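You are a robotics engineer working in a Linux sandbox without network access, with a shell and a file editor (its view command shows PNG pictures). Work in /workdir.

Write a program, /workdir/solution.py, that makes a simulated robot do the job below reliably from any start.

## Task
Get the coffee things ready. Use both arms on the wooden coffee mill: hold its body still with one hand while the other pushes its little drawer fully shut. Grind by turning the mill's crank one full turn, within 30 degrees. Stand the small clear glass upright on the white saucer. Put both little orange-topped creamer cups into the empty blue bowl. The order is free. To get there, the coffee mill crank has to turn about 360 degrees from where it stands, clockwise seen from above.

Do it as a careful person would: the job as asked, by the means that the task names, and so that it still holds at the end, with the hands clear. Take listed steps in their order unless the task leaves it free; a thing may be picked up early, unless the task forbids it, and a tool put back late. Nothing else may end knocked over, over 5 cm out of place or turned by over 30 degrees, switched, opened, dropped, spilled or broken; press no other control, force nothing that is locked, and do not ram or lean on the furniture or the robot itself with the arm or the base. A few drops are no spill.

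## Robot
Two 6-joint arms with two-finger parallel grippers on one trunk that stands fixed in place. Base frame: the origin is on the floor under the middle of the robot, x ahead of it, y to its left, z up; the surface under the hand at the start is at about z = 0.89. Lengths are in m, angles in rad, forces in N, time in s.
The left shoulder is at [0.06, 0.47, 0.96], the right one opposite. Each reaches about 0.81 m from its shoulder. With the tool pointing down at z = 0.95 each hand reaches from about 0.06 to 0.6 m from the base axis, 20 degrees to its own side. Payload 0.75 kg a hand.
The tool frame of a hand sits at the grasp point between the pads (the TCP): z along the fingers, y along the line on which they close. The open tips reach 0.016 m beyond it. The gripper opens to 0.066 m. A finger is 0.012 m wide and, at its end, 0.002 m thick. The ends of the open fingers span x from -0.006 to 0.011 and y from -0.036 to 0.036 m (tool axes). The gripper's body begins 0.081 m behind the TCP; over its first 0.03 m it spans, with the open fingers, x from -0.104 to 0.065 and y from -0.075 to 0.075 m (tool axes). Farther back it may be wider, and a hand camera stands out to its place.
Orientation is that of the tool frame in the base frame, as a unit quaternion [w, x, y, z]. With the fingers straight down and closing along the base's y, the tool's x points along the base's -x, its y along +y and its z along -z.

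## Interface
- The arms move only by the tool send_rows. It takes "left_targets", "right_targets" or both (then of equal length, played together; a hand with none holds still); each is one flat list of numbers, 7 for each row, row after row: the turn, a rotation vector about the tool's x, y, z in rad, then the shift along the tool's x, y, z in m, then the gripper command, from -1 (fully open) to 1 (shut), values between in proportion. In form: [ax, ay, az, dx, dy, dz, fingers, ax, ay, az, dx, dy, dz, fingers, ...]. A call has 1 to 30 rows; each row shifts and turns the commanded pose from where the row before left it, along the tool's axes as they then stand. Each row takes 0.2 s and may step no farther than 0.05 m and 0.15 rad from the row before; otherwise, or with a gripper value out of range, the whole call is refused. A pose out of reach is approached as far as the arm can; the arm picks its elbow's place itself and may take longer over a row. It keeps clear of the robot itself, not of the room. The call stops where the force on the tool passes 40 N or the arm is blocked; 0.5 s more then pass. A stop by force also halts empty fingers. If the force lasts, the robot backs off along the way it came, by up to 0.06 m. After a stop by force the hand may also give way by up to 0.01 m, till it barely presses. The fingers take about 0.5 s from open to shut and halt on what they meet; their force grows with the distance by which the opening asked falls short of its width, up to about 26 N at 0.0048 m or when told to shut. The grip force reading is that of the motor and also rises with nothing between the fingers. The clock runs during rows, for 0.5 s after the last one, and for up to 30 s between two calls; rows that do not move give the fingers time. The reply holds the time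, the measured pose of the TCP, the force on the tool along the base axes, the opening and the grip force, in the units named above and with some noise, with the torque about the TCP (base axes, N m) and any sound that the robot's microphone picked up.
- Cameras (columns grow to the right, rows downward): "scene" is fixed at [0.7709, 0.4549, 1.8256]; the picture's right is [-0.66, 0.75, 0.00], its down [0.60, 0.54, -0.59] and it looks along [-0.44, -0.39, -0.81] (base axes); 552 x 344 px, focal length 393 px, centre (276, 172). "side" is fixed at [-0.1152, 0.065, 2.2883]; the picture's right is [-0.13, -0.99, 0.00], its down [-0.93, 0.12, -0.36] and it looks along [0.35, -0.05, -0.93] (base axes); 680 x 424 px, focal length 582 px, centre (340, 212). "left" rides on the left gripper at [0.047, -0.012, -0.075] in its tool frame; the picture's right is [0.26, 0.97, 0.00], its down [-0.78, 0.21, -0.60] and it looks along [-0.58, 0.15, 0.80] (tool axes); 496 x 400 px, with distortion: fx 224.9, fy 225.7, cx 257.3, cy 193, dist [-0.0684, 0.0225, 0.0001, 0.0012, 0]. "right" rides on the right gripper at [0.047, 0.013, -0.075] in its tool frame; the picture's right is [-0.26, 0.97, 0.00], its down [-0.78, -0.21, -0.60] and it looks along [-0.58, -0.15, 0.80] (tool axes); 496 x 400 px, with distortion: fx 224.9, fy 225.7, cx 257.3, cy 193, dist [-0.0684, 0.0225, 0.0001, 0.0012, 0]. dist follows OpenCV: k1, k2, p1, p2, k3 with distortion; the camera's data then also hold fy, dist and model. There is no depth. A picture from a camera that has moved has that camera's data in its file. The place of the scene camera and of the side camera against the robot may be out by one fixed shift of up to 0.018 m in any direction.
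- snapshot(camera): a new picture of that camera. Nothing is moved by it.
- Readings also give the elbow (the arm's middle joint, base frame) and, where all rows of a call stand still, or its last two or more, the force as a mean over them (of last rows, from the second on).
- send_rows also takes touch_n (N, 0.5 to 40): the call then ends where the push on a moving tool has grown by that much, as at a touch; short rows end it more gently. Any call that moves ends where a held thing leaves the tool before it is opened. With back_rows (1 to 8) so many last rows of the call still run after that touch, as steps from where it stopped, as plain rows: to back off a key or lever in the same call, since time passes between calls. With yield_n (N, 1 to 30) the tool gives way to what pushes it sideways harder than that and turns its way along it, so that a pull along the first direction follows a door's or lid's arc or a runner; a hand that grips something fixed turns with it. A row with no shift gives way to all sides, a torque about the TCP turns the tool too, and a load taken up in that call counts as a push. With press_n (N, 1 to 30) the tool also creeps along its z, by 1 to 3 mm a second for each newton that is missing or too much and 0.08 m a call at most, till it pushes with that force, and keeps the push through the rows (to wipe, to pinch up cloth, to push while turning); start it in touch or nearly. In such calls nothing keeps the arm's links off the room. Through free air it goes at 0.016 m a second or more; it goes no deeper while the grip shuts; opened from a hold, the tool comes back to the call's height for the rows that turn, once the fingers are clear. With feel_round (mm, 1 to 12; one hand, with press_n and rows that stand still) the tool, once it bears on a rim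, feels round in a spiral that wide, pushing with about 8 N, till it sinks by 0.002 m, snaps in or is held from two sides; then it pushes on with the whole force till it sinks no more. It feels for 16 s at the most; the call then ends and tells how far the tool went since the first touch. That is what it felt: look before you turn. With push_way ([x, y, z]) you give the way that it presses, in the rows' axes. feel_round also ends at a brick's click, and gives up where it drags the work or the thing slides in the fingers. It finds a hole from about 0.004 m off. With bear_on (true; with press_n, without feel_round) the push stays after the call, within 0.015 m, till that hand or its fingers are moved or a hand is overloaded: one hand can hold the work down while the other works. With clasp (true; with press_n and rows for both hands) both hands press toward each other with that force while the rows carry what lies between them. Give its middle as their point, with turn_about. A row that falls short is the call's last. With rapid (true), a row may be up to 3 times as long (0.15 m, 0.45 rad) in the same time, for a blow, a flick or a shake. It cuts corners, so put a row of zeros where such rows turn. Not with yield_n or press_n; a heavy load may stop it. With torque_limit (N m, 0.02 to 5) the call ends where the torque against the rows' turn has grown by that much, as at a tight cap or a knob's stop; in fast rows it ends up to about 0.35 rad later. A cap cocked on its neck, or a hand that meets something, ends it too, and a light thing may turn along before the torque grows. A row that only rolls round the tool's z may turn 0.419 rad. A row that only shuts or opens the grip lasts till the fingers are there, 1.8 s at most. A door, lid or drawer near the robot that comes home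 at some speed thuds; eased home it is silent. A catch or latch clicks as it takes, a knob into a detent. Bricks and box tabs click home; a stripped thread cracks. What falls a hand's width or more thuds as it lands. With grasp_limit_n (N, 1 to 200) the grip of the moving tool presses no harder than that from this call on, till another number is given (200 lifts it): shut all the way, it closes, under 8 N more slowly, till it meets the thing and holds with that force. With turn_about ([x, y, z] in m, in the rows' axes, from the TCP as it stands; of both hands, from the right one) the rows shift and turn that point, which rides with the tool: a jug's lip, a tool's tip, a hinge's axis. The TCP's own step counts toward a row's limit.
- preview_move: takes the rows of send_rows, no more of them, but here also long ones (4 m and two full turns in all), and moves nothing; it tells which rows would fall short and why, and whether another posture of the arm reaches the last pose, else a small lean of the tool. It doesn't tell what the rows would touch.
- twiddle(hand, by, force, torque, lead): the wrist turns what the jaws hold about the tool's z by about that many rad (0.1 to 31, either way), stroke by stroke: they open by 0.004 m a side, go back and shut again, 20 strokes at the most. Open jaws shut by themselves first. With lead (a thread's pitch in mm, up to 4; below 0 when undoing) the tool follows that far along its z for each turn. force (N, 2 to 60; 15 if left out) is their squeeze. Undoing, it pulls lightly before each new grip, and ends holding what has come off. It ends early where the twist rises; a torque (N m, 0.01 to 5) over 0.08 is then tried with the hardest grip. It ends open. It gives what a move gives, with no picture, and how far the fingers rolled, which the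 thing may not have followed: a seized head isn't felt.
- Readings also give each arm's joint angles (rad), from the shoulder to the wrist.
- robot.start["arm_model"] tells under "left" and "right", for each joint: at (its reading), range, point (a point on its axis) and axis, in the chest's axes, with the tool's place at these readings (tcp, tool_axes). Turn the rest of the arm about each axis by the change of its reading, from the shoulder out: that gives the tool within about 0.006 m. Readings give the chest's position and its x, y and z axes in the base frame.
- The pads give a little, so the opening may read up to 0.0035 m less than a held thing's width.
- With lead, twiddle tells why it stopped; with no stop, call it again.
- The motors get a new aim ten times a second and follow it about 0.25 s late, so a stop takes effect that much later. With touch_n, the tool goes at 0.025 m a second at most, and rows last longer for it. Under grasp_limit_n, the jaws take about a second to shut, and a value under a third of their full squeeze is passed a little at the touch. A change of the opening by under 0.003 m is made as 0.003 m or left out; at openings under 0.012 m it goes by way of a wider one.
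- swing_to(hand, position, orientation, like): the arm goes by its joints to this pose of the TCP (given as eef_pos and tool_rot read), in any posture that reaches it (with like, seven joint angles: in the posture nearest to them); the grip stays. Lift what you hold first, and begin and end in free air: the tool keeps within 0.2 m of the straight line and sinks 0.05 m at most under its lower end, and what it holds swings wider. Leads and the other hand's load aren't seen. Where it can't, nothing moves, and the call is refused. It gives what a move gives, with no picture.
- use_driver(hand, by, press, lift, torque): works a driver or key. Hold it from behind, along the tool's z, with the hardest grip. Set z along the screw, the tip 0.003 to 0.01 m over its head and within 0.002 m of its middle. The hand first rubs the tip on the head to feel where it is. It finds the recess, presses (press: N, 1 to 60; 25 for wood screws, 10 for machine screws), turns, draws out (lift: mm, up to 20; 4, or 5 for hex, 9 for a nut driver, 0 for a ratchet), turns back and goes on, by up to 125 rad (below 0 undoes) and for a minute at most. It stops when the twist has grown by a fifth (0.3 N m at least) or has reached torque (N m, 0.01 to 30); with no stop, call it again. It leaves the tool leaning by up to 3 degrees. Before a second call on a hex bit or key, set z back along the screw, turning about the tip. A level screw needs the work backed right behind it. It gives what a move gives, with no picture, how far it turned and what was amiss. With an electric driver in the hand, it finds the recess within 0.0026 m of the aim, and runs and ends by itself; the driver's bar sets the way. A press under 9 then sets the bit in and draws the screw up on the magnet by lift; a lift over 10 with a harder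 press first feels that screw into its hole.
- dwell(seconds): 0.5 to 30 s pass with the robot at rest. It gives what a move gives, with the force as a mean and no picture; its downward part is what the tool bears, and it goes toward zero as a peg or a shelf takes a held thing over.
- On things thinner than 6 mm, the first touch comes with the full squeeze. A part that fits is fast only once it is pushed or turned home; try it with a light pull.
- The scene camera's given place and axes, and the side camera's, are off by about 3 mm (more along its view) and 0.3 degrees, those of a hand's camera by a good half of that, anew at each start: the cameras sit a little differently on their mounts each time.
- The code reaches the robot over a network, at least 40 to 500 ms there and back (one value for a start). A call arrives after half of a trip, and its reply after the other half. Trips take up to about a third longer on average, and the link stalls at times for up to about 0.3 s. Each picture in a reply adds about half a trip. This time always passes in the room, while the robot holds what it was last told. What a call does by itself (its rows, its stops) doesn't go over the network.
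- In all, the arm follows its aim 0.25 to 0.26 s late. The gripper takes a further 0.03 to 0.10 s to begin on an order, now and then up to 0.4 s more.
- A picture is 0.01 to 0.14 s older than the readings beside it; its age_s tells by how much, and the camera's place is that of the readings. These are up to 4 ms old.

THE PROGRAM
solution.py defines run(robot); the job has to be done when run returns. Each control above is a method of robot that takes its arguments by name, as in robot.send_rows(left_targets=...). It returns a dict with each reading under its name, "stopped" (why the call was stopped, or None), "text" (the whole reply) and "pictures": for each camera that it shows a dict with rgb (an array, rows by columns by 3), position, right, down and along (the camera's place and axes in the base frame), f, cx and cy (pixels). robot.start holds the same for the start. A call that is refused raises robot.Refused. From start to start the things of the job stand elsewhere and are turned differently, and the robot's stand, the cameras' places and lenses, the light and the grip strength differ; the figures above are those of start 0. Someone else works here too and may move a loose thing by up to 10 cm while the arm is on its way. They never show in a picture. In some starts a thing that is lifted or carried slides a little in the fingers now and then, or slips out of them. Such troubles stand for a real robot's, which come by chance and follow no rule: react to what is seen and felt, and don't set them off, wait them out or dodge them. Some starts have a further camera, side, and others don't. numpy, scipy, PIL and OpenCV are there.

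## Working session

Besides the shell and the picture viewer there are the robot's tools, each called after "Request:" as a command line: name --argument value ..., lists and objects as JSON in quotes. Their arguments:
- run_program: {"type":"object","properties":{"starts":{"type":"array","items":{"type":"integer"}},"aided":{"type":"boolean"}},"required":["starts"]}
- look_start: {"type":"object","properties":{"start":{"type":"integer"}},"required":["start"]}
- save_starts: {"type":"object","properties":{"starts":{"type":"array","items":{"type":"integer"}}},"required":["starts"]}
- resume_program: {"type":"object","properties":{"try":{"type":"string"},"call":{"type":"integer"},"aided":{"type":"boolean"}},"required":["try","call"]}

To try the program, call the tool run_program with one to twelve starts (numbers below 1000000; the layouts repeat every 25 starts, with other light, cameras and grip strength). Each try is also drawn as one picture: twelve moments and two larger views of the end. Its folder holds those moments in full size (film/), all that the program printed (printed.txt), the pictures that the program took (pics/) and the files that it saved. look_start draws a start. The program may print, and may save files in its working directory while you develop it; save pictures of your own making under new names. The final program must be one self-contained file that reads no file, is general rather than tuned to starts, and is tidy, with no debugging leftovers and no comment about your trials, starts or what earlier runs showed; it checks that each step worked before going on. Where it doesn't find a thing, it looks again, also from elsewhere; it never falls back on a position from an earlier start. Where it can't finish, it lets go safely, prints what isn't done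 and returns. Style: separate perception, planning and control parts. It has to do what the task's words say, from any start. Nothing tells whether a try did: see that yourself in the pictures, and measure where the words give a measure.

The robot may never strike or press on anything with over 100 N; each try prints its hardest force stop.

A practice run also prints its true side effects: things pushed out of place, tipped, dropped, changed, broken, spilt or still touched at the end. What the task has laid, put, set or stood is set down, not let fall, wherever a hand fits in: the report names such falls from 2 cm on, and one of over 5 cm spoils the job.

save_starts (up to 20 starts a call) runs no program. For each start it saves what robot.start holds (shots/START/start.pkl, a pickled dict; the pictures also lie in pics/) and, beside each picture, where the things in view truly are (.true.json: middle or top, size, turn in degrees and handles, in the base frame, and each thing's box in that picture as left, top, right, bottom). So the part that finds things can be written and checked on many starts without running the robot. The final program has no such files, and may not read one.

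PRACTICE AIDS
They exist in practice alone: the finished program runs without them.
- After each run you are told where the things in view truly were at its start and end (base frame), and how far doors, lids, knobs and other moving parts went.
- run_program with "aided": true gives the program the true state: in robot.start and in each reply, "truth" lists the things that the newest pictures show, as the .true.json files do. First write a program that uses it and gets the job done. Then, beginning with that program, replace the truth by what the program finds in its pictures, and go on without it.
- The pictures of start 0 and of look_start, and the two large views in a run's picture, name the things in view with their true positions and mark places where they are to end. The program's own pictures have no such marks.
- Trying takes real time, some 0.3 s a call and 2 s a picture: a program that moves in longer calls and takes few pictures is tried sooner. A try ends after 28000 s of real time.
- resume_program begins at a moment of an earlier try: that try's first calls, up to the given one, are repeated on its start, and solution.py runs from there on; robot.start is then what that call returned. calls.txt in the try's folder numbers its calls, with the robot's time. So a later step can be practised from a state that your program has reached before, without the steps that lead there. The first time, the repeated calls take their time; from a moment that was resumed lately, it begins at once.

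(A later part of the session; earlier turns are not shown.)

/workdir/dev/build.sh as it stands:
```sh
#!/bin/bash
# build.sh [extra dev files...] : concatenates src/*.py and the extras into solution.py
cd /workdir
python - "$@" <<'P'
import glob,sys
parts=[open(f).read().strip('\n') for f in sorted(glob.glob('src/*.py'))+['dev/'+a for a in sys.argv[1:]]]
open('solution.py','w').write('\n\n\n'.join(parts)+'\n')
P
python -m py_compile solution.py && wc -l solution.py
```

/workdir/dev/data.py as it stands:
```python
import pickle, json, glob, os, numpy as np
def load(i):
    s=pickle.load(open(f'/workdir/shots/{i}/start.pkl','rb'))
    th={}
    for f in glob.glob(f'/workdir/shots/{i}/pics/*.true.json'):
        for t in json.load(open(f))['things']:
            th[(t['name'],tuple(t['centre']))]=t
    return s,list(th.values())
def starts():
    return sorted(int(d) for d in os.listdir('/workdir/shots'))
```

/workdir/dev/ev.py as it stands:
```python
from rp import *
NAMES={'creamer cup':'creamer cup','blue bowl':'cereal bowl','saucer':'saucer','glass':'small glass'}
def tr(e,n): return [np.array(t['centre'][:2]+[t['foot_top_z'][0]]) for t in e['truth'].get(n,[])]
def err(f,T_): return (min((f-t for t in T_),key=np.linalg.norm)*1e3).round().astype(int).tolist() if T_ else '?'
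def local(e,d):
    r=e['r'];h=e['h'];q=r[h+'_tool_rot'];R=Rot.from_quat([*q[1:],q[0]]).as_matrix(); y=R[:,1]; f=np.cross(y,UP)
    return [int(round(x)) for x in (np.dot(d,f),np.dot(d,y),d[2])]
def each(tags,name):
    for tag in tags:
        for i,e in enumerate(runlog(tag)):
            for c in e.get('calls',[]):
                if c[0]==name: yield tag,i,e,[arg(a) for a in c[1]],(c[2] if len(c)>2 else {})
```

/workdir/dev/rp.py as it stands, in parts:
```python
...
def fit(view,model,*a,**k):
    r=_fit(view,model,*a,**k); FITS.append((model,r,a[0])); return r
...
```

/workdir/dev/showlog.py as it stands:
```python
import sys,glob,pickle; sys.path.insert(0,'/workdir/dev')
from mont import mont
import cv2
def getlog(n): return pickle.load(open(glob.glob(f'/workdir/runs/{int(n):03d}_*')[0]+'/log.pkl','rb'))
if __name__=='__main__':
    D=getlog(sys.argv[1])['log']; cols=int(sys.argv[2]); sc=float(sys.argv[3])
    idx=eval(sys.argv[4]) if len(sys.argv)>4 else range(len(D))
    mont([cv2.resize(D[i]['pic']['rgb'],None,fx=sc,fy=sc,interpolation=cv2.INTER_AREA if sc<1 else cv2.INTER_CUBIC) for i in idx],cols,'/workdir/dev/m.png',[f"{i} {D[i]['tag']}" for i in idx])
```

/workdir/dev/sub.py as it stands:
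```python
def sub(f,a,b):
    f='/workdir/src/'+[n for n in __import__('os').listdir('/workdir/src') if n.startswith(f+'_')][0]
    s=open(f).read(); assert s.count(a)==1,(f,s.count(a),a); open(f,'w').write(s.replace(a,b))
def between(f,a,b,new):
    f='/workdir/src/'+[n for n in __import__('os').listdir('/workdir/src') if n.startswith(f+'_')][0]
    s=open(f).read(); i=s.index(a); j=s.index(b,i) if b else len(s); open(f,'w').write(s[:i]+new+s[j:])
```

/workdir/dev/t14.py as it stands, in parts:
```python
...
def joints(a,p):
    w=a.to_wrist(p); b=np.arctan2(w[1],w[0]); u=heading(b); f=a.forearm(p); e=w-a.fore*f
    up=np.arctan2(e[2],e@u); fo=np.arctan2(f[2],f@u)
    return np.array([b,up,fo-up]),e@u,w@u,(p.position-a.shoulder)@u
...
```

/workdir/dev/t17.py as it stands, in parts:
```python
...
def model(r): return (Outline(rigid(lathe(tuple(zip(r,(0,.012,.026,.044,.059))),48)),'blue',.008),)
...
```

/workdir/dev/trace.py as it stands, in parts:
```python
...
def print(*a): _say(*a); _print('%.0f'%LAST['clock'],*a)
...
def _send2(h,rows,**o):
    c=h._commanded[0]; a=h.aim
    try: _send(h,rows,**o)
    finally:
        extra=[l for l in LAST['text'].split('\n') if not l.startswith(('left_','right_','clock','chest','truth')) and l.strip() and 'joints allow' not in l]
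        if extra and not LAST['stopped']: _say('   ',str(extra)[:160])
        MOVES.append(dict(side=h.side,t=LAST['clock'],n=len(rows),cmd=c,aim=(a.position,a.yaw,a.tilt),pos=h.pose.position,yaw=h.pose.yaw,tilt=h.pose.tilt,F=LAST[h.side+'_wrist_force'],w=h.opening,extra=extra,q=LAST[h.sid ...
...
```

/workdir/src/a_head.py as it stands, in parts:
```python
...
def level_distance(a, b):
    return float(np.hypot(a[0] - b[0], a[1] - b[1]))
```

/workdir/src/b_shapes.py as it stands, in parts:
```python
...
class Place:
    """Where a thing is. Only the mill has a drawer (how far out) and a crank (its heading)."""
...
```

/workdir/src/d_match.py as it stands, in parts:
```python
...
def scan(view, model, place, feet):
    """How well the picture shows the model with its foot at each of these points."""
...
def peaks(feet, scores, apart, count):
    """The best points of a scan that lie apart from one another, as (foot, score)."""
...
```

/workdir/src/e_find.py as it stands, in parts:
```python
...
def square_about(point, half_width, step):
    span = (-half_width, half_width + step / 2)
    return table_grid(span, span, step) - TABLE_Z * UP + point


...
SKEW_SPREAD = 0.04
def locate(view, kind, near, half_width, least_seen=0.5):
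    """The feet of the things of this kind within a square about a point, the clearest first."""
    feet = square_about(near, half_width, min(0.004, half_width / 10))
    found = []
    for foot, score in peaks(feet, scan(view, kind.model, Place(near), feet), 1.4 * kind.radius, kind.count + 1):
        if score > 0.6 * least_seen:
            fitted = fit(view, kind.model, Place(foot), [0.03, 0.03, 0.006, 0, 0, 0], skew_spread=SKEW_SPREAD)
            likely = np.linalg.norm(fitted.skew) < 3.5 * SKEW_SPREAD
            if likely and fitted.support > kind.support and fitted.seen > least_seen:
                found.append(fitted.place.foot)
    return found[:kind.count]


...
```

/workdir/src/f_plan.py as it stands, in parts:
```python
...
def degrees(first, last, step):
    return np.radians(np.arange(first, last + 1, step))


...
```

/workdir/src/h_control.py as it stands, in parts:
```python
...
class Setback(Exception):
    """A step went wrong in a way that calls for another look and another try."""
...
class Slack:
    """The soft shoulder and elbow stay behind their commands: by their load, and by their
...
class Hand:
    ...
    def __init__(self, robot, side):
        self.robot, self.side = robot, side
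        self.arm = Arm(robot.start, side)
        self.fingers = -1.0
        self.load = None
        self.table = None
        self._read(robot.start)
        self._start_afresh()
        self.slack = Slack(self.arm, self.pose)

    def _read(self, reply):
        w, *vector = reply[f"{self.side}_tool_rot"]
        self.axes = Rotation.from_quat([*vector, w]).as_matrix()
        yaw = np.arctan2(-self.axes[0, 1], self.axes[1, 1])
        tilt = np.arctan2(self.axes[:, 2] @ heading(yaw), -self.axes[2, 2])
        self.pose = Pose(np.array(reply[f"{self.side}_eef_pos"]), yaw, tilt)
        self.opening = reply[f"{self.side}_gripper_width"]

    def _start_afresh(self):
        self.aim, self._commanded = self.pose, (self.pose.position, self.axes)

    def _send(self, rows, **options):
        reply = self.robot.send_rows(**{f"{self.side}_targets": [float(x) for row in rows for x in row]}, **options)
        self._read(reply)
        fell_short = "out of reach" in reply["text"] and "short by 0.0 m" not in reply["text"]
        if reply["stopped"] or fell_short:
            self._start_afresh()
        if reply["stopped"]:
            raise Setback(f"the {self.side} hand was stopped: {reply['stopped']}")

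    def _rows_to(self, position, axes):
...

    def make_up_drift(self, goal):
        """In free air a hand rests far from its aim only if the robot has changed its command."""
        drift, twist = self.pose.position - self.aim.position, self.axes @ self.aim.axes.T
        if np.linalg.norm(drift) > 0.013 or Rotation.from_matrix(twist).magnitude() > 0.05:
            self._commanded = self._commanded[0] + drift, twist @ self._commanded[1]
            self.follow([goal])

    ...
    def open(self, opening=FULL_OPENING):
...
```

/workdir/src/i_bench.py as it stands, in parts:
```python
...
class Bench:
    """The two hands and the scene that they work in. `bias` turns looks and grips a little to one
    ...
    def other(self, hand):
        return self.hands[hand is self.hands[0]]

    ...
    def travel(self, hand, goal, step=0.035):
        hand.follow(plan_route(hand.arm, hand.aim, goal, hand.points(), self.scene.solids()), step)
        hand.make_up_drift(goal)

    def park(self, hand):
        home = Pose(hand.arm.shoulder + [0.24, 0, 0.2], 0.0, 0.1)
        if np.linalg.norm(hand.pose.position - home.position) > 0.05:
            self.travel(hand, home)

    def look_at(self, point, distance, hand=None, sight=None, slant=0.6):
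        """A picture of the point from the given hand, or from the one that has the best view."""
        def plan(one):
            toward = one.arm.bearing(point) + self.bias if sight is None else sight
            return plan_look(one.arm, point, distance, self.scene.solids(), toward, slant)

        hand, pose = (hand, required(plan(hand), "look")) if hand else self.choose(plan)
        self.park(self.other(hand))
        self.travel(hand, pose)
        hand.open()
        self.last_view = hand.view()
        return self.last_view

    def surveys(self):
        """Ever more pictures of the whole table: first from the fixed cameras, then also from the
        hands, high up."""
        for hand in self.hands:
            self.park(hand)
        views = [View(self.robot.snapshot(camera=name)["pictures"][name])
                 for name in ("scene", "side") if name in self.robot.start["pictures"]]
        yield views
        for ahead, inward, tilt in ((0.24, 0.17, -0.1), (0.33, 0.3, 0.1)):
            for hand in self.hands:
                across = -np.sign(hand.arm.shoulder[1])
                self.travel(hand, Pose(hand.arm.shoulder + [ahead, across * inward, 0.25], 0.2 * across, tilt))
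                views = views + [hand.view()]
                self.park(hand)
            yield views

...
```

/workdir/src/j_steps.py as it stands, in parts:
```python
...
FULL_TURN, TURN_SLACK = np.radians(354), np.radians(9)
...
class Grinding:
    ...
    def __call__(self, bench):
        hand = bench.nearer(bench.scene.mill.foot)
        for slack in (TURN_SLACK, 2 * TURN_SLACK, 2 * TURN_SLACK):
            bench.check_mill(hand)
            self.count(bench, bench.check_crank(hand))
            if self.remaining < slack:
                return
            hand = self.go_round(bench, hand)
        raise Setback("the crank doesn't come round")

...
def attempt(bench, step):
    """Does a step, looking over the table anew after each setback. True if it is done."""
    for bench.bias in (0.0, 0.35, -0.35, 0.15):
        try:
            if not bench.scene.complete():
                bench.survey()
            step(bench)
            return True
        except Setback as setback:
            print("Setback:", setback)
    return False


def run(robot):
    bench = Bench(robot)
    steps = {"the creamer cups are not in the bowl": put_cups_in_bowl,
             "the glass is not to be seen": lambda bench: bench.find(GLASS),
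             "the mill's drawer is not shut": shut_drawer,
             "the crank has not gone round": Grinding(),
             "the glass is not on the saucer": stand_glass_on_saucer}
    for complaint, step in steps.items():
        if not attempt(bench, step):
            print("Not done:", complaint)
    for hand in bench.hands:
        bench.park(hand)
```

```bash
cd /workdir; cat dev/t25.py; cat dev/rp.py; cat dev/mv.py; cat dev/t16.py; cat runs/017_start11/trace.txt | cut -c1-170 | head -70
```

```text
from ev import *
R={}
for tag,i,e,a,k in each(sys.argv[1:],'locate'):
    v=hv(e); kind,near,hw=a; feet = square_about(near, hw, min(0.004, hw / 10))
    key=(kind.name,kind.model[0].material,hw,k.get('least_seen'))
    for foot,score in peaks(feet, scan(v, kind.model, Place(near), feet), 1.4 * kind.radius, kind.count + 1):
        if score<.15: continue
        f=fit(v, kind.model, Place(foot), [0.03, 0.03, 0.006, 0, 0, 0], skew_spread=SKEW_SPREAD)
        Tt=tr(e,NAMES[kind.name]); d=np.linalg.norm(err(f.place.foot,Tt)) if Tt else 999
        R.setdefault(key,[]).append((d<25,round(float(score),2),round(f.support,2),round(f.seen,2),round(float(np.degrees(np.linalg.norm(f.skew)))),f'{tag}:{i}'))
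for key,L in R.items():
    print(key); t=[x[1:] for x in L if x[0]]; f=[x[1:] for x in L if not x[0]]
    print('  true',len(t),'by score',sorted(t)[:3],'by support',sorted(t,key=lambda x:x[1])[:3]); print('  false',len(f),sorted(f)[::-1][:4],sorted(f,key=lambda x:-x[1])[:3])
from lib import *
KINDS={k.name:k for k in (CUP,BOWL,SAUCER,GLASS)}; KINDS.update(low=CUP_FROM_LOW_DOWN,on=GLASS_ON_SAUCER)
_c={}
def runlog(tag):
    if tag not in _c:
        n,s=tag.split('_'); _c[tag]=pickle.load(open(f'/workdir/runs/{int(n):03d}_start{s}/log.pkl','rb'))['log']
    return _c[tag]
FITS=[]; _fit=fit
def fit(view,model,*a,**k):
    r=_fit(view,model,*a,**k); FITS.append((model,r,a[0])); return r
import lib; lib.fit=fit
def arg(a): return KINDS[a] if isinstance(a,str) else Place(**a) if isinstance(a,dict) else a
def replay(tag,i):
    e=runlog(tag)[i]; v=hv(e); FITS.clear(); res=[]
    for c in e.get('calls',[]):
        res.append((c[0],getattr(lib,c[0])(v,*map(arg,c[1]),**(c[2] if len(c)>2 else {}))))
    return e,v,res
if __name__=='__main__':
    ims=[];labs=[]
    for spec in sys.argv[3:]:
        tag,idx=spec.split(':')
        for i in eval('['+idx+']'):
            e,v,res=replay(tag,i)
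            print(tag,i,[(n,r is not None and not (isinstance(r,list) and not r)) for n,r in res],[('%.2f %.2f'%(f.support,f.seen),np.degrees(f.skew).round(1).tolist(),((f.place.foot-p.foot)*1e3).round().tolist()) for m,f,p in FITS])
            im=overlay(v,[(m,f.place,f.skew,(0,255,0)) for m,f,p in FITS]+[(m,p,np.zeros(3),(255,0,0)) for m,f,p in FITS],2)
            im=im[:int(800*.75)]
            ims.append(cv2.resize(im,None,fx=float(sys.argv[2])/2,fy=float(sys.argv[2])/2,interpolation=cv2.INTER_AREA)[::-1,::-1].copy()); labs.append(f'{tag} {i}')
    mont(ims,int(sys.argv[1]),'/workdir/dev/m.png',labs)
import sys,glob,pickle,numpy as np
np.set_printoptions(precision=3,suppress=True,linewidth=200)
M=pickle.load(open(glob.glob(f'/workdir/runs/{int(sys.argv[1]):03d}_*{sys.argv[4] if len(sys.argv)>4 else ""}')[0]+'/moves.pkl','rb'))
for m in M:
    if float(sys.argv[2])<=m['t']<=float(sys.argv[3]):
        print(m['side'][0],'%.0f'%m['t'],m['n'],m['pos']-[0,0,.89],'err',((m['pos']-m['aim'][0])*1e3).round().astype(int),'lead',((m['cmd']-m['aim'][0])*1e3).round().astype(int),'y%.0f/%.0f t%.0f/%.0f'%tuple(np.degrees([m['yaw'],m['aim'][1],m['tilt'],m['aim'][2]])),'s%.3f'%m['stretch'],'F%.0f'%np.linalg.norm(m['F']),'w%.3f'%m['w'],' '.join(m['extra'])[:150])
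from lib import *
dg=lambda a:int(round(np.degrees(wrap(a))))
for i in (eval(sys.argv[1]) if len(sys.argv)>1 else range(25)):
    s,th=load(i); A=dict(L=Arm(s,'left'),R=Arm(s,'right')); t0=time.time()
    m=Place(T(th,'hand coffee mill')[0],np.radians(120),.0,np.radians(210)); bowl=T(th,'cereal bowl')[0]; sau=T(th,'saucer')[0]; gl=T(th,'small glass')[0]
    base=[TABLE,pillar(BOWL,bowl),pillar(GLASS,gl),pillar(SAUCER,sau)]; rem=np.radians(355); last=None; out='%2d '%i
    while rem>.05:
        o=[]
        for k,a in A.items():
            c,st=plan_stroke(a,m,rem,base); o.append((c+(.4 if k!=last else 0),(k,st)))
        c,p=cheapest(o)
        if p is None: out+='NONE'; break
        last,st=p; a=A[last]; ms=[st.at(m,x) for x in (0,.5,1)]
        g=min(a.gaps(p,hand_points(KNOB_OPENING),mill_solids(m)+crank_solids(t)[:1]).min() for p,t in ms); sx=max(np.linalg.norm(a.to_wrist(p)) for p,t in ms)
        out+='%s%d/%d t%d g%.0f s%.0f|'%(last,dg(st.sweep),dg(st.swing),dg(st.tilt),g*1e3,sx*1e3); m=ms[2][1]; rem-=st.sweep
    print(out,'%.0fs'%(time.time()-t0),flush=True)
   8 #2 blue bowl [[3, 3, 1]]
   8 #2 inbowl 0
  10 #3 creamer cup [[2, 1, 0]]
  13 #4 creamer cup [[-4, 59, 18]]
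  14 #5 creamer cup []
  17 #5 Setback: the creamer cup is no longer in front of the hand
  19 #6 blue bowl [[-1, -3, 1]]
  19 #6 inbowl 0
  20 #7 creamer cup [[3, 0, 1]]
  21 #8 creamer cup [[2, 0, 2]]
  25 #9 creamer cup [[2, 7, 0]]
  26 #10 creamer cup [[1, 6, 1]]
  32 #10 shut left 0.0473 tilt 60 z 36
  36 #11 blue bowl [[1, 11, 0]]
  39 #11     ["left hand out of reach, approached as far as the arm can: row 7 (row 7: the arm can't take that pose from this posture; short by 0.003 m and 0.035 rad)"]
  40 #11     ["left hand out of reach, approached as far as the arm can: row 1 (row 1: the arm can't take that pose from this posture; short by 0.018 m and 0.052 rad)"]
  40 #11     ["left hand out of reach, approached as far as the arm can: row 1 (row 1: the arm can't take that pose from this posture; short by 0.024 m and 0.017 rad)"]
  47 #11 press True 1 lag 2
  51 #11 Setback: something in the bowl is in the way
  52 #12 blue bowl [[6, 5, -1]]
  52 #12 inbowl 0
  53 #13 creamer cup [[5, 1, 2]]
  56 #14 creamer cup [[2, 6, 0]]
  57 #15 creamer cup [[1, 5, 0]]
  64 #15 shut left 0.0473 tilt 60 z 36
  68 #16 blue bowl [[-1, 7, -1]]
  71 #16     ["left hand out of reach, approached as far as the arm can: row 7 (row 7: the arm can't take that pose from this posture; short by 0.004 m and 0.035 rad)"]
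  72 #16     ["left hand out of reach, approached as far as the arm can: row 1 (row 1: the arm can't take that pose from this posture; short by 0.016 m and 0.035 rad)"]
  75 #16     ['left hand out of reach, approached as far as the arm can: row 2 (row 2: joint 4, 6 at its end (1 is at the shoulder); short by 0.013 m and 0.07 rad)']
  75 #16     ['left hand out of reach, approached as far as the arm can: row 1 (row 1: joint 4, 6 at its end (1 is at the shoulder); short by 0.004 m and 0.035 rad)']
  78 #16 press True 9 lag 3
  79 #16     ['heard: thud']
  82 #16 Setback: something in the bowl is in the way
  83 #16     ['left hand out of reach, approached as far as the arm can: row 1 (row 1: joint 4, 6 at its end (1 is at the shoulder); short by 0.016 m and 0.087 rad)']
  83 #17 blue bowl []
  86 #17     ['left hand out of reach, approached as far as the arm can: row 13 (row 13: joint 4, 6 at its end (1 is at the shoulder); short by 0.024 m and 0.07 rad)']
  87 #17     ['left hand out of reach, approached as far as the arm can: row 1 (row 1: joint 4, 6 at its end (1 is at the shoulder); short by 0.016 m and 0.122 rad)']
  88 #19     ['left hand out of reach, approached as far as the arm can: row 1 (row 1: joint 4, 6 at its end (1 is at the shoulder); short by 0.013 m and 0.052 rad)']
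  89 #19     ['left hand out of reach, approached as far as the arm can: row 1 (row 1: joint 4, 6 at its end (1 is at the shoulder); short by 0.021 m and 0.105 rad)']
  89 #20 blue bowl []
  90 #20     ['left hand out of reach, approached as far as the arm can: row 1 (row 1: joint 4 at its end (1 is at the shoulder); short by 0.009 m and 0.052 rad)']
  91 #21     ['left hand out of reach, approached as far as the arm can: row 1 (row 1: joint 4 at its end (1 is at the shoulder); short by 0.011 m and 0.052 rad)']
  98 #22     ['left hand out of reach, approached as far as the arm can: row 5 (row 5: joint 4, 5 at its end (1 is at the shoulder); short by 0.034 m and 0.035 rad)']
  99 #23     ['left hand out of reach, approached as far as the arm can: row 4 (row 4: joint 4, 5 at its end (1 is at the shoulder); short by 0.021 m and 0.052 rad)']
 104 #24 Setback: the blue bowl is not to be seen
 104 #24 Not done: the creamer cups are not in the bowl
 108 #24     ['left hand out of reach, approached as far as the arm can: row 1 (row 1: joint 4, 5 at its end (1 is at the shoulder); short by 0.011 m and 0.052 rad)']
 109 #26     ['left hand out of reach, approached as far as the arm can: row 1 (row 1: joint 4, 5 at its end (1 is at the shoulder); short by 0.012 m and 0.052 rad)']
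 111 #27 glass [[-3, 2, 3]]
 112 #27     ['left hand out of reach, approached as far as the arm can: row 1 (row 1: joint 4, 5 at its end (1 is at the shoulder); short by 0.013 m and 0.052 rad)']
 113 #27     ['left hand out of reach, approached as far as the arm can: row 1 (row 1: joint 4, 5 at its end (1 is at the shoulder); short by 0.019 m and 0.105 rad)']
 115 #28 mill ([-1, 7, 0], 'yaw 122 dr 59.2/60.0')
 117 #29 mill ([1, 4, 3], 'yaw 122 dr 59.2/60.0')
 119 #30 crank 360/-0
 123 #31 mill ([9, -3, 6], 'yaw 118 dr 59.2/60.0')
 133 #31 press True 10 lag 4
 135 #31 shut right 0.0096 tilt 70 z 114
 138 #31     ['left hand out of reach, approached as far as the arm can: row 8 (row 8: joint 4, 6 at its end (1 is at the shoulder); short by 0.03 m and 0.105 rad)']
 138 #32 mill None
 141 #32 Setback: the coffee mill is no longer in front of the hand
 142 #32     ['left hand out of reach, approached as far as the arm can: row 1 (row 1: joint 4, 6 at its end (1 is at the shoulder); short by 0.01 m and 0.052 rad)']
 147 #33 mill ([-2, 7, 1], 'yaw 123 dr 58.9/60.0')
 149 #33     ['left hand out of reach, approached as far as the arm can: row 1 (row 1: joint 4, 6 at its end (1 is at the shoulder); short by 0.01 m and 0.052 rad)']
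 150 #34 mill ([0, 4, 3], 'yaw 122 dr 58.9/60.0')
 151 #34     ['left hand out of reach, approached as far as the arm can: row 1 (row 1: joint 4, 6 at its end (1 is at the shoulder); short by 0.009 m and 0.07 rad)']
 153 #35 crank 360/0
 157 #36 mill ([10, -3, 5], 'yaw 118 dr 58.9/60.0')
 167 #36 press True 9 lag 7
 169 #36 shut right 0.009 tilt 75 z 114
 170 #36     ['left hand out of reach, approached as far as the arm can: row 1 (row 1: joint 4, 6 at its end (1 is at the shoulder); short by 0.01 m and 0.052 rad)']
```

```bash
cd /workdir/dev; cat ev.py | head -40; cat > t26.py <<'E'
from ev import *
R={}
for tag,i,e,a,k in each(sys.argv[1:],'locate'):
    v=hv(e); kind,near,hw=a; feet = square_about(near, hw, min(0.004, hw / 10))
    key=(kind.name,kind.model[0].material,hw,k.get('least_seen'))
    for foot,score in peaks(feet, scan(v, kind.model, Place(near), feet), 1.4 * kind.radius, kind.count + 1):
        if score<.6*k.get('least_seen',.5): continue
        f=fit(v, kind.model, Place(foot), [0.03, 0.03, 0.006, 0, 0, 0], skew_spread=SKEW_SPREAD)
        if f.support<=kind.support or f.seen<=k.get('least_seen',.5): continue
        Tt=tr(e,NAMES[kind.name]); d=np.linalg.norm(err(f.place.foot,Tt)) if Tt else 999
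        R.setdefault(key,[]).append((d<30,round(float(score),2),round(f.support,2),round(f.seen,2),round(float(np.degrees(np.linalg.norm(f.skew))),1),round((f.place.foot[2]-near[2])*1e3),round(level_distance(f.place.foot,near)*1e3),f'{tag}:{i}'))
for key,L in R.items():
    print(key); t=[x[1:] for x in L if x[0]]; f=[x[1:] for x in L if not x[0]]
    if t:
        A=np.array([x[:-1] for x in t]); print('  true',len(t),'min',A.min(0),'max',A.max(0))
    print('  false',len(f),f[:6])
E
python t26.py 13_0 14_0 15_0 15_3 16_0 16_3 16_6 16_9 17_3 17_7 17_11 17_23
```

```text
from rp import *
NAMES={'creamer cup':'creamer cup','blue bowl':'cereal bowl','saucer':'saucer','glass':'small glass'}
def tr(e,n): return [np.array(t['centre'][:2]+[t['foot_top_z'][0]]) for t in e['truth'].get(n,[])]
def err(f,T_): return (min((f-t for t in T_),key=np.linalg.norm)*1e3).round().astype(int).tolist() if T_ else '?'
def local(e,d):
    r=e['r'];h=e['h'];q=r[h+'_tool_rot'];R=Rot.from_quat([*q[1:],q[0]]).as_matrix(); y=R[:,1]; f=np.cross(y,UP)
    return [int(round(x)) for x in (np.dot(d,f),np.dot(d,y),d[2])]
def each(tags,name):
    for tag in tags:
        for i,e in enumerate(runlog(tag)):
            for c in e.get('calls',[]):
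                if c[0]==name: yield tag,i,e,[arg(a) for a in c[1]],(c[2] if len(c)>2 else {})
('blue bowl', 'blue', 0.13, None)
  true 6 min [ 0.82  0.8   0.78  1.8  -4.    0.  ] max [ 1.    1.    0.98  2.1   2.   20.  ]
  false 0 []
('creamer cup', 'lid', 0.13, None)
  true 5 min [ 0.48  0.98  0.92  1.4   0.   17.  ] max [  1.   1.   1.   2.   0. 140.]
  false 0 []
('creamer cup', 'shiny lid', 0.025, None)
  true 53 min [ 0.45  0.62  1.    0.1  -4.    0.  ] max [ 1.   1.   1.   4.8 11.  11. ]
  false 2 [(0.3, 0.76, 1.0, 7.7, 17, 41, '17_11:4'), (0.37, 0.89, 1.0, 8.3, -4, 16, '17_11:5')]
('saucer', 'white', 0.13, None)
  true 4 min [0.87 1.   0.57 1.7  1.   0.  ] max [ 1.    1.    0.79  2.5   4.   18.  ]
  false 0 []
('glass', 'glass', 0.13, None)
  true 2 min [ 0.61  0.82  0.98  2.6   7.   18.  ] max [ 0.64  0.89  0.99  3.    7.   19.  ]
  false 0 []
('glass', 'glass', 0.025, None)
  true 28 min [ 0.49  0.8   0.73  1.   -4.    0.  ] max [0.94 0.97 0.99 3.4  3.   6.  ]
  false 0 []
('blue bowl', 'blue', 0.12, None)
  true 40 min [  0.52   0.78   0.77   0.5  -10.     0.  ] max [ 1.   1.   1.   5.4  4.  24. ]
  false 1 [(0.4, 0.67, 1.0, 2.8, 2, 91, '17_7:11')]
('creamer cup', 'lid', 0.12, None)
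  true 32 min [ 0.44  1.    0.65  0.4  -8.    1.  ] max [  1.    1.    1.    4.6   4.  150. ]
  false 0 []
('saucer', 'white', 0.12, None)
  true 28 min [ 0.88  0.97  0.71  0.9  -5.    0.  ] max [ 1.   1.   1.   3.2  4.  20. ]
  false 0 []
('glass', 'glass', 0.12, None)
  true 16 min [ 0.65  0.8   0.83  1.   -1.    0.  ] max [ 0.88  0.9   1.    3.3   8.   23.  ]
  false 0 []
('glass', 'glass on white', 0.025, None)
  true 5 min [ 0.74  0.78  0.5   2.9  -6.    2.  ] max [ 0.78  0.97  0.76  7.3   3.   20.  ]
  false 0 []
('blue bowl', 'blue', 0.12, 0.2)
  true 16 min [ 0.33  0.65  0.59  0.6  -5.    0.  ] max [ 0.85  0.85  1.    5.2   5.   17.  ]
  false 0 []
('saucer', 'white', 0.12, 0.2)
  true 8 min [ 0.97  0.99  0.7   1.4  -2.    1.  ] max [1.   1.   0.86 3.6  3.   5.  ]
  false 0 []
('glass', 'glass on white', 0.025, 0.3)
  true 4 min [0.73 0.89 0.48 1.9  0.   3.  ] max [ 0.8   0.98  0.73  3.3   2.   13.  ]
  false 0 []
```

```bash
cd /workdir/dev; python - <<'E'
from lib import *
s,th=load(0)
for t in th:
    if 'crank' in t['name'] or 'drawer' in t['name']: print(t)
print(s['arm_model']['left']['range'], s['arm_model']['left']['at'])
M=pickle.load(open('/workdir/runs/017_start11/moves.pkl','rb'))
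for m in M:
    if 30<m['t']<100 and m['side']=='left': print(round(m['t']),np.round(m['q'],2))
E
for r in 016_start0 017_start3 016_start6 016_start9; do grep -E "knob|crank" ../runs/$r/trace.txt | grep -v stops | cut -c1-90 | awk '{printf "%s | ", $NF} END {print ""}'; done
```

```text
{'name': 'coffee mill drawer', 'centre': [0.416, 0.054, 0.924], 'handles': [[0.381, 0.114, 0.932]], 'moves': 'slides', 'axis': [-0.5, 0.87, 0.0], 'now': 0.06, 'shut_open': [0.0, 0.08]}
{'name': 'coffee mill crank', 'centre': [0.4, -0.034, 1.103], 'handles': [[0.385, -0.043, 1.113]], 'moves': 'turns', 'axis': [0.0, 0.0, -1.0], 'pivot': [0.45, -0.005, 1.073], 'now': -0.0, 'shut_open': [0.0, 360.0]}
[[-3.05433, 3.05433], [-1.81514, 1.22173], [0.0, 0.0], [0.03491, 3.10669], [-3.05433, 3.05433], [-1.8326, 2.19911], [-3.05433, 3.05433]] [0.00209, -0.33563, 0.0, 1.58389, -0.00122, 1.90119, 0.00122]
30 [ 0.18  0.73  0.    1.24  1.22  0.64 -1.54]
32 [ 0.18  0.74  0.    1.23  1.22  0.64 -1.54]
34 [ 0.18  0.71  0.    1.18  1.12  0.67 -1.42]
36 [ 0.32  0.7   0.    1.18  1.65  0.38 -1.77]
39 [ 0.42  0.75  0.    1.1   1.96  0.02 -1.97]
40 [ 0.42  0.75  0.    1.09  1.97  0.02 -1.98]
40 [ 0.42  0.75  0.    1.09  1.96  0.   -1.96]
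44 [ 0.18  0.68  0.    1.23  1.18  0.66 -1.49]
45 [ 0.18  0.7   0.    1.23  1.15  0.65 -1.45]
46 [ 0.18  0.73  0.    1.22  1.16  0.65 -1.47]
46 [ 0.18  0.73  0.    1.22  1.17  0.65 -1.48]
47 [ 0.18  0.73  0.    1.22  1.18  0.64 -1.5 ]
48 [ 0.18  0.73  0.    1.22  1.2   0.64 -1.51]
51 [ 0.15  0.58  0.    1.18  1.    0.75 -1.26]
52 [ 0.22  0.58  0.    1.1   0.72  0.86 -1.03]
53 [ 0.24  0.53  0.    0.97  0.33  1.22 -0.67]
56 [ 0.13  0.53  0.    1.35  1.12  0.72 -1.44]
57 [ 0.14  0.59  0.    1.34  1.18  0.67 -1.5 ]
58 [ 0.15  0.6   0.    1.35  1.2   0.66 -1.53]
59 [ 0.15  0.6   0.    1.35  1.19  0.66 -1.52]
60 [ 0.16  0.64  0.    1.32  1.21  0.65 -1.54]
61 [ 0.18  0.68  0.    1.29  1.23  0.63 -1.55]
62 [ 0.18  0.72  0.    1.26  1.25  0.62 -1.57]
64 [ 0.18  0.73  0.    1.25  1.24  0.62 -1.56]
65 [ 0.18  0.7   0.    1.21  1.13  0.65 -1.42]
68 [ 0.31  0.71  0.    1.17  1.64  0.36 -1.74]
71 [ 0.41  0.76  0.    1.08  1.98  0.01 -1.98]
72 [ 0.41  0.76  0.    1.08  1.98  0.01 -1.99]
73 [ 0.42  0.74  0.    1.05  2.12 -0.01 -2.12]
75 [ 0.42  0.74  0.    1.05  2.17 -0.02 -2.17]
75 [ 0.42  0.74  0.    1.05  2.22 -0.02 -2.23]
76 [ 0.42  0.73  0.    1.06  2.33 -0.02 -2.33]
77 [ 0.42  0.73  0.    1.07  2.42 -0.02 -2.42]
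78 [ 0.42  0.73  0.    1.08  2.46 -0.02 -2.45]
78 [ 0.42  0.73  0.    1.08  2.47 -0.02 -2.46]
79 [ 0.42  0.73  0.    1.08  2.47 -0.01 -2.46]
82 [ 0.43  0.54  0.    1.03  3.08 -0.21 -3.04]
83 [ 0.43  0.53  0.    1.03  3.07 -0.24 -3.04]
86 [ 0.16 -0.39  0.    1.63  3.06 -1.61 -3.06]
87 [ 0.15 -0.4   0.    1.63  3.06 -1.65 -3.06]
88 [ 0.18 -0.38  0.    1.63  3.06 -1.6  -3.06]
89 [ 0.19 -0.37  0.    1.64  3.06 -1.56 -3.06]
90 [ 0.26 -0.35  0.    1.6   3.06 -1.64 -3.  ]
91 [ 0.24 -0.35  0.    1.6   3.06 -1.67 -3.  ]
98 [ 0.57 -0.07  0.    1.22  3.06 -1.83 -2.74]
99 [ 0.35 -0.28  0.    1.49  3.06 -1.8  -2.88]
1/-0 | 4/0 | 6/0') | 60/57') | 58/57') | 113/114') | 111/114') | 172/176') | 171/176') | 215/220') | 224/220') | 274/271') | 271/271') | 312/309') | 307/309') | 356/352') | 353/352 | 
359/-0 | 358/0 | 1/0') | 61/54') | 51/54') | 111/107') | 105/107') | 150/155') | 151/155') | 198/212') | 209/212') | 235/250') | 253/250') | 319/306') | 309/306') | 342/335') | 338/335') | 347/343') | 342/343 | 
4/-0 | 4/-0 | 5/-0 | 1/-0 | 4/-0') | 64/64') | 66/64') | 122/124') | 126/124') | 170/175') | 169/175') | 225/227') | 224/227') | 264/263') | 262/263') | 312/310') | 310/310') | 356/353') | 354/353 | 
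360/-0 | 1/1 | 359/1') | 60/57') | 56/57') | 111/112') | 112/112') | 147/150') | 150/150') | 199/199') | 200/199') | 254/253') | 257/253') | 312/307') | 309/307') | 354/351') | 352/351 | 
```

```bash
cd /workdir/dev; python - <<'E'
from sub import *
sub('e',"< 3.5 * SKEW_SPREAD","< 3.1 * SKEW_SPREAD")
sub('h','''        self._read(robot.start)
        self._start_afresh()
        self.slack = Slack(self.arm, self.pose)
''','''        self._read(robot.start)
        self._start_afresh()
        self.slack = Slack(self.arm, self.pose)
        self.usual_joints = self.joints
''')
sub('h','''        self.opening = reply[f"{self.side}_gripper_width"]
''','''        self.opening = reply[f"{self.side}_gripper_width"]
        self.joints = [float(angle) for angle in reply[f"{self.side}_joint angles"]]
''')
sub('h','''    def _send(self, rows, **options):
        reply = self.robot.send_rows(**{f"{self.side}_targets": [float(x) for row in rows for x in row]}, **options)
        self._read(reply)
        fell_short = "out of reach" in reply["text"] and "short by 0.0 m" not in reply["text"]
        if reply["stopped"] or fell_short:
            self._start_afresh()
        if reply["stopped"]:
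            raise Setback(f"the {self.side} hand was stopped: {reply['stopped']}")
''','''    def _call(self, control, **arguments):
        try:
            reply = control(**arguments)
        except self.robot.Refused as refusal:
            self._start_afresh()
            raise Setback(f"a move of the {self.side} hand was refused: {refusal}") from None
        self._read(reply)
        fell_short = "out of reach" in reply["text"] and "short by 0.0 m" not in reply["text"]
        if reply["stopped"] or fell_short:
            self._start_afresh()
        if reply["stopped"]:
            raise Setback(f"the {self.side} hand was stopped: {reply['stopped']}")

    def _send(self, rows, **options):
        targets = [float(number) for row in rows for number in row]
        self._call(self.robot.send_rows, **{f"{self.side}_targets": targets}, **options)
''')
sub('h','''    def make_up_drift(self, goal):''','''    def wound_up(self):
        """Whether the wrist has passed through straight, which leaves its joints near their ends."""
        return self.joints[5] < 0

    def unwind(self, goal):
        """Swings to a pose in free air, and into the arm's usual posture."""
        *vector, w = Rotation.from_matrix(goal.axes).as_quat().tolist()
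        self._call(self.robot.swing_to, hand=self.side, position=goal.position.tolist(), orientation=[w, *vector],
                   like=self.usual_joints)
        self._start_afresh()

    def make_up_drift(self, goal):''')
sub('i','''            self.travel(hand, home)

''','''            self.travel(hand, home)
        if hand.wound_up():
            hand.unwind(home)

''')
sub('i','''        self.park(self.other(hand))
        self.travel(hand, pose)
''','''        self.park(self.other(hand))
        if hand.wound_up():
            self.park(hand)
        self.travel(hand, pose)
''')
sub('j',"for slack in (TURN_SLACK, 2 * TURN_SLACK, 2 * TURN_SLACK):","for slack in TURN_SLACK * np.array([1.4, 1.4, 2]):")
sub('j',"(0.0, 0.35, -0.35, 0.15):","(0.0, 0.35, -0.35, 0.15, -0.15, 0.0):")
sub('j','''             "the glass is not on the saucer": stand_glass_on_saucer}
    for complaint, step in steps.items():
        if not attempt(bench, step):
            print("Not done:", complaint)
    for hand in bench.hands:
        bench.park(hand)
''','''             "the glass is not on the saucer": stand_glass_on_saucer,
             "the hands are not back at rest": Bench.park_both}
    for complaint, step in steps.items():
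        if not attempt(bench, step):
            print("Not done:", complaint)
''')
sub('i','''    def look_at(self''','''    def park_both(self):
        for hand in self.hands:
            self.park(hand)

    def look_at(self''')
sub('i','''        for hand in self.hands:
            self.park(hand)
        views =''','''        self.park_both()
        views =''')
s=open('trace.py').read()
s=s.replace("and 'joints allow' not in l]","and 'joints allow' not in l and 'stops so far' not in l]")
open('trace.py','w').write(s)
E
./build.sh hook.py trace.py; python t16.py "(0,3,9,11,22,7)"
```

```text
1823 solution.py
 0 L59/59 t45 g16 s560|L59/59 t40 g24 s553|L59/59 t50 g17 s560|L59/59 t65 g25 s566|R59/59 t50 g17 s560|R59/59 t40 g23 s551| 3s
 3 L59/59 t60 g19 s553|L59/59 t50 g23 s560|L59/59 t65 g20 s557|L30/30 t70 g24 s566|L30/6 t80 g10 s569|L39/24 t75 g2 s574|R39/39 t70 g19 s562|R39/39 t60 g25 s560| 9s
 9 R59/59 t55 g19 s552|R59/59 t65 g22 s563|R30/18 t70 g20 s568|R52/31 t70 g4 s572|R52/52 t75 g15 s566|R52/52 t60 g19 s555|R52/52 t45 g21 s563| 8s
11 R59/59 t55 g18 s561|R59/59 t70 g22 s559|L39/39 t70 g19 s566|L28/17 t80 g26 s580|R56/34 t70 g8 s574|R56/56 t65 g20 s551|R56/56 t50 g22 s555| 8s
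22 L59/59 t55 g18 s552|L59/59 t45 g23 s558|L59/59 t60 g18 s553|L44/44 t70 g20 s563|L44/27 t70 g5 s567|R44/44 t70 g19 s555|R44/44 t60 g25 s551| 6s
 7 R59/59 t30 g20 s544|R59/59 t35 g19 s553|R59/59 t40 g25 s560|R59/59 t40 g22 s560|R59/59 t30 g15 s547|R59/59 t30 g23 s504| 3s
```

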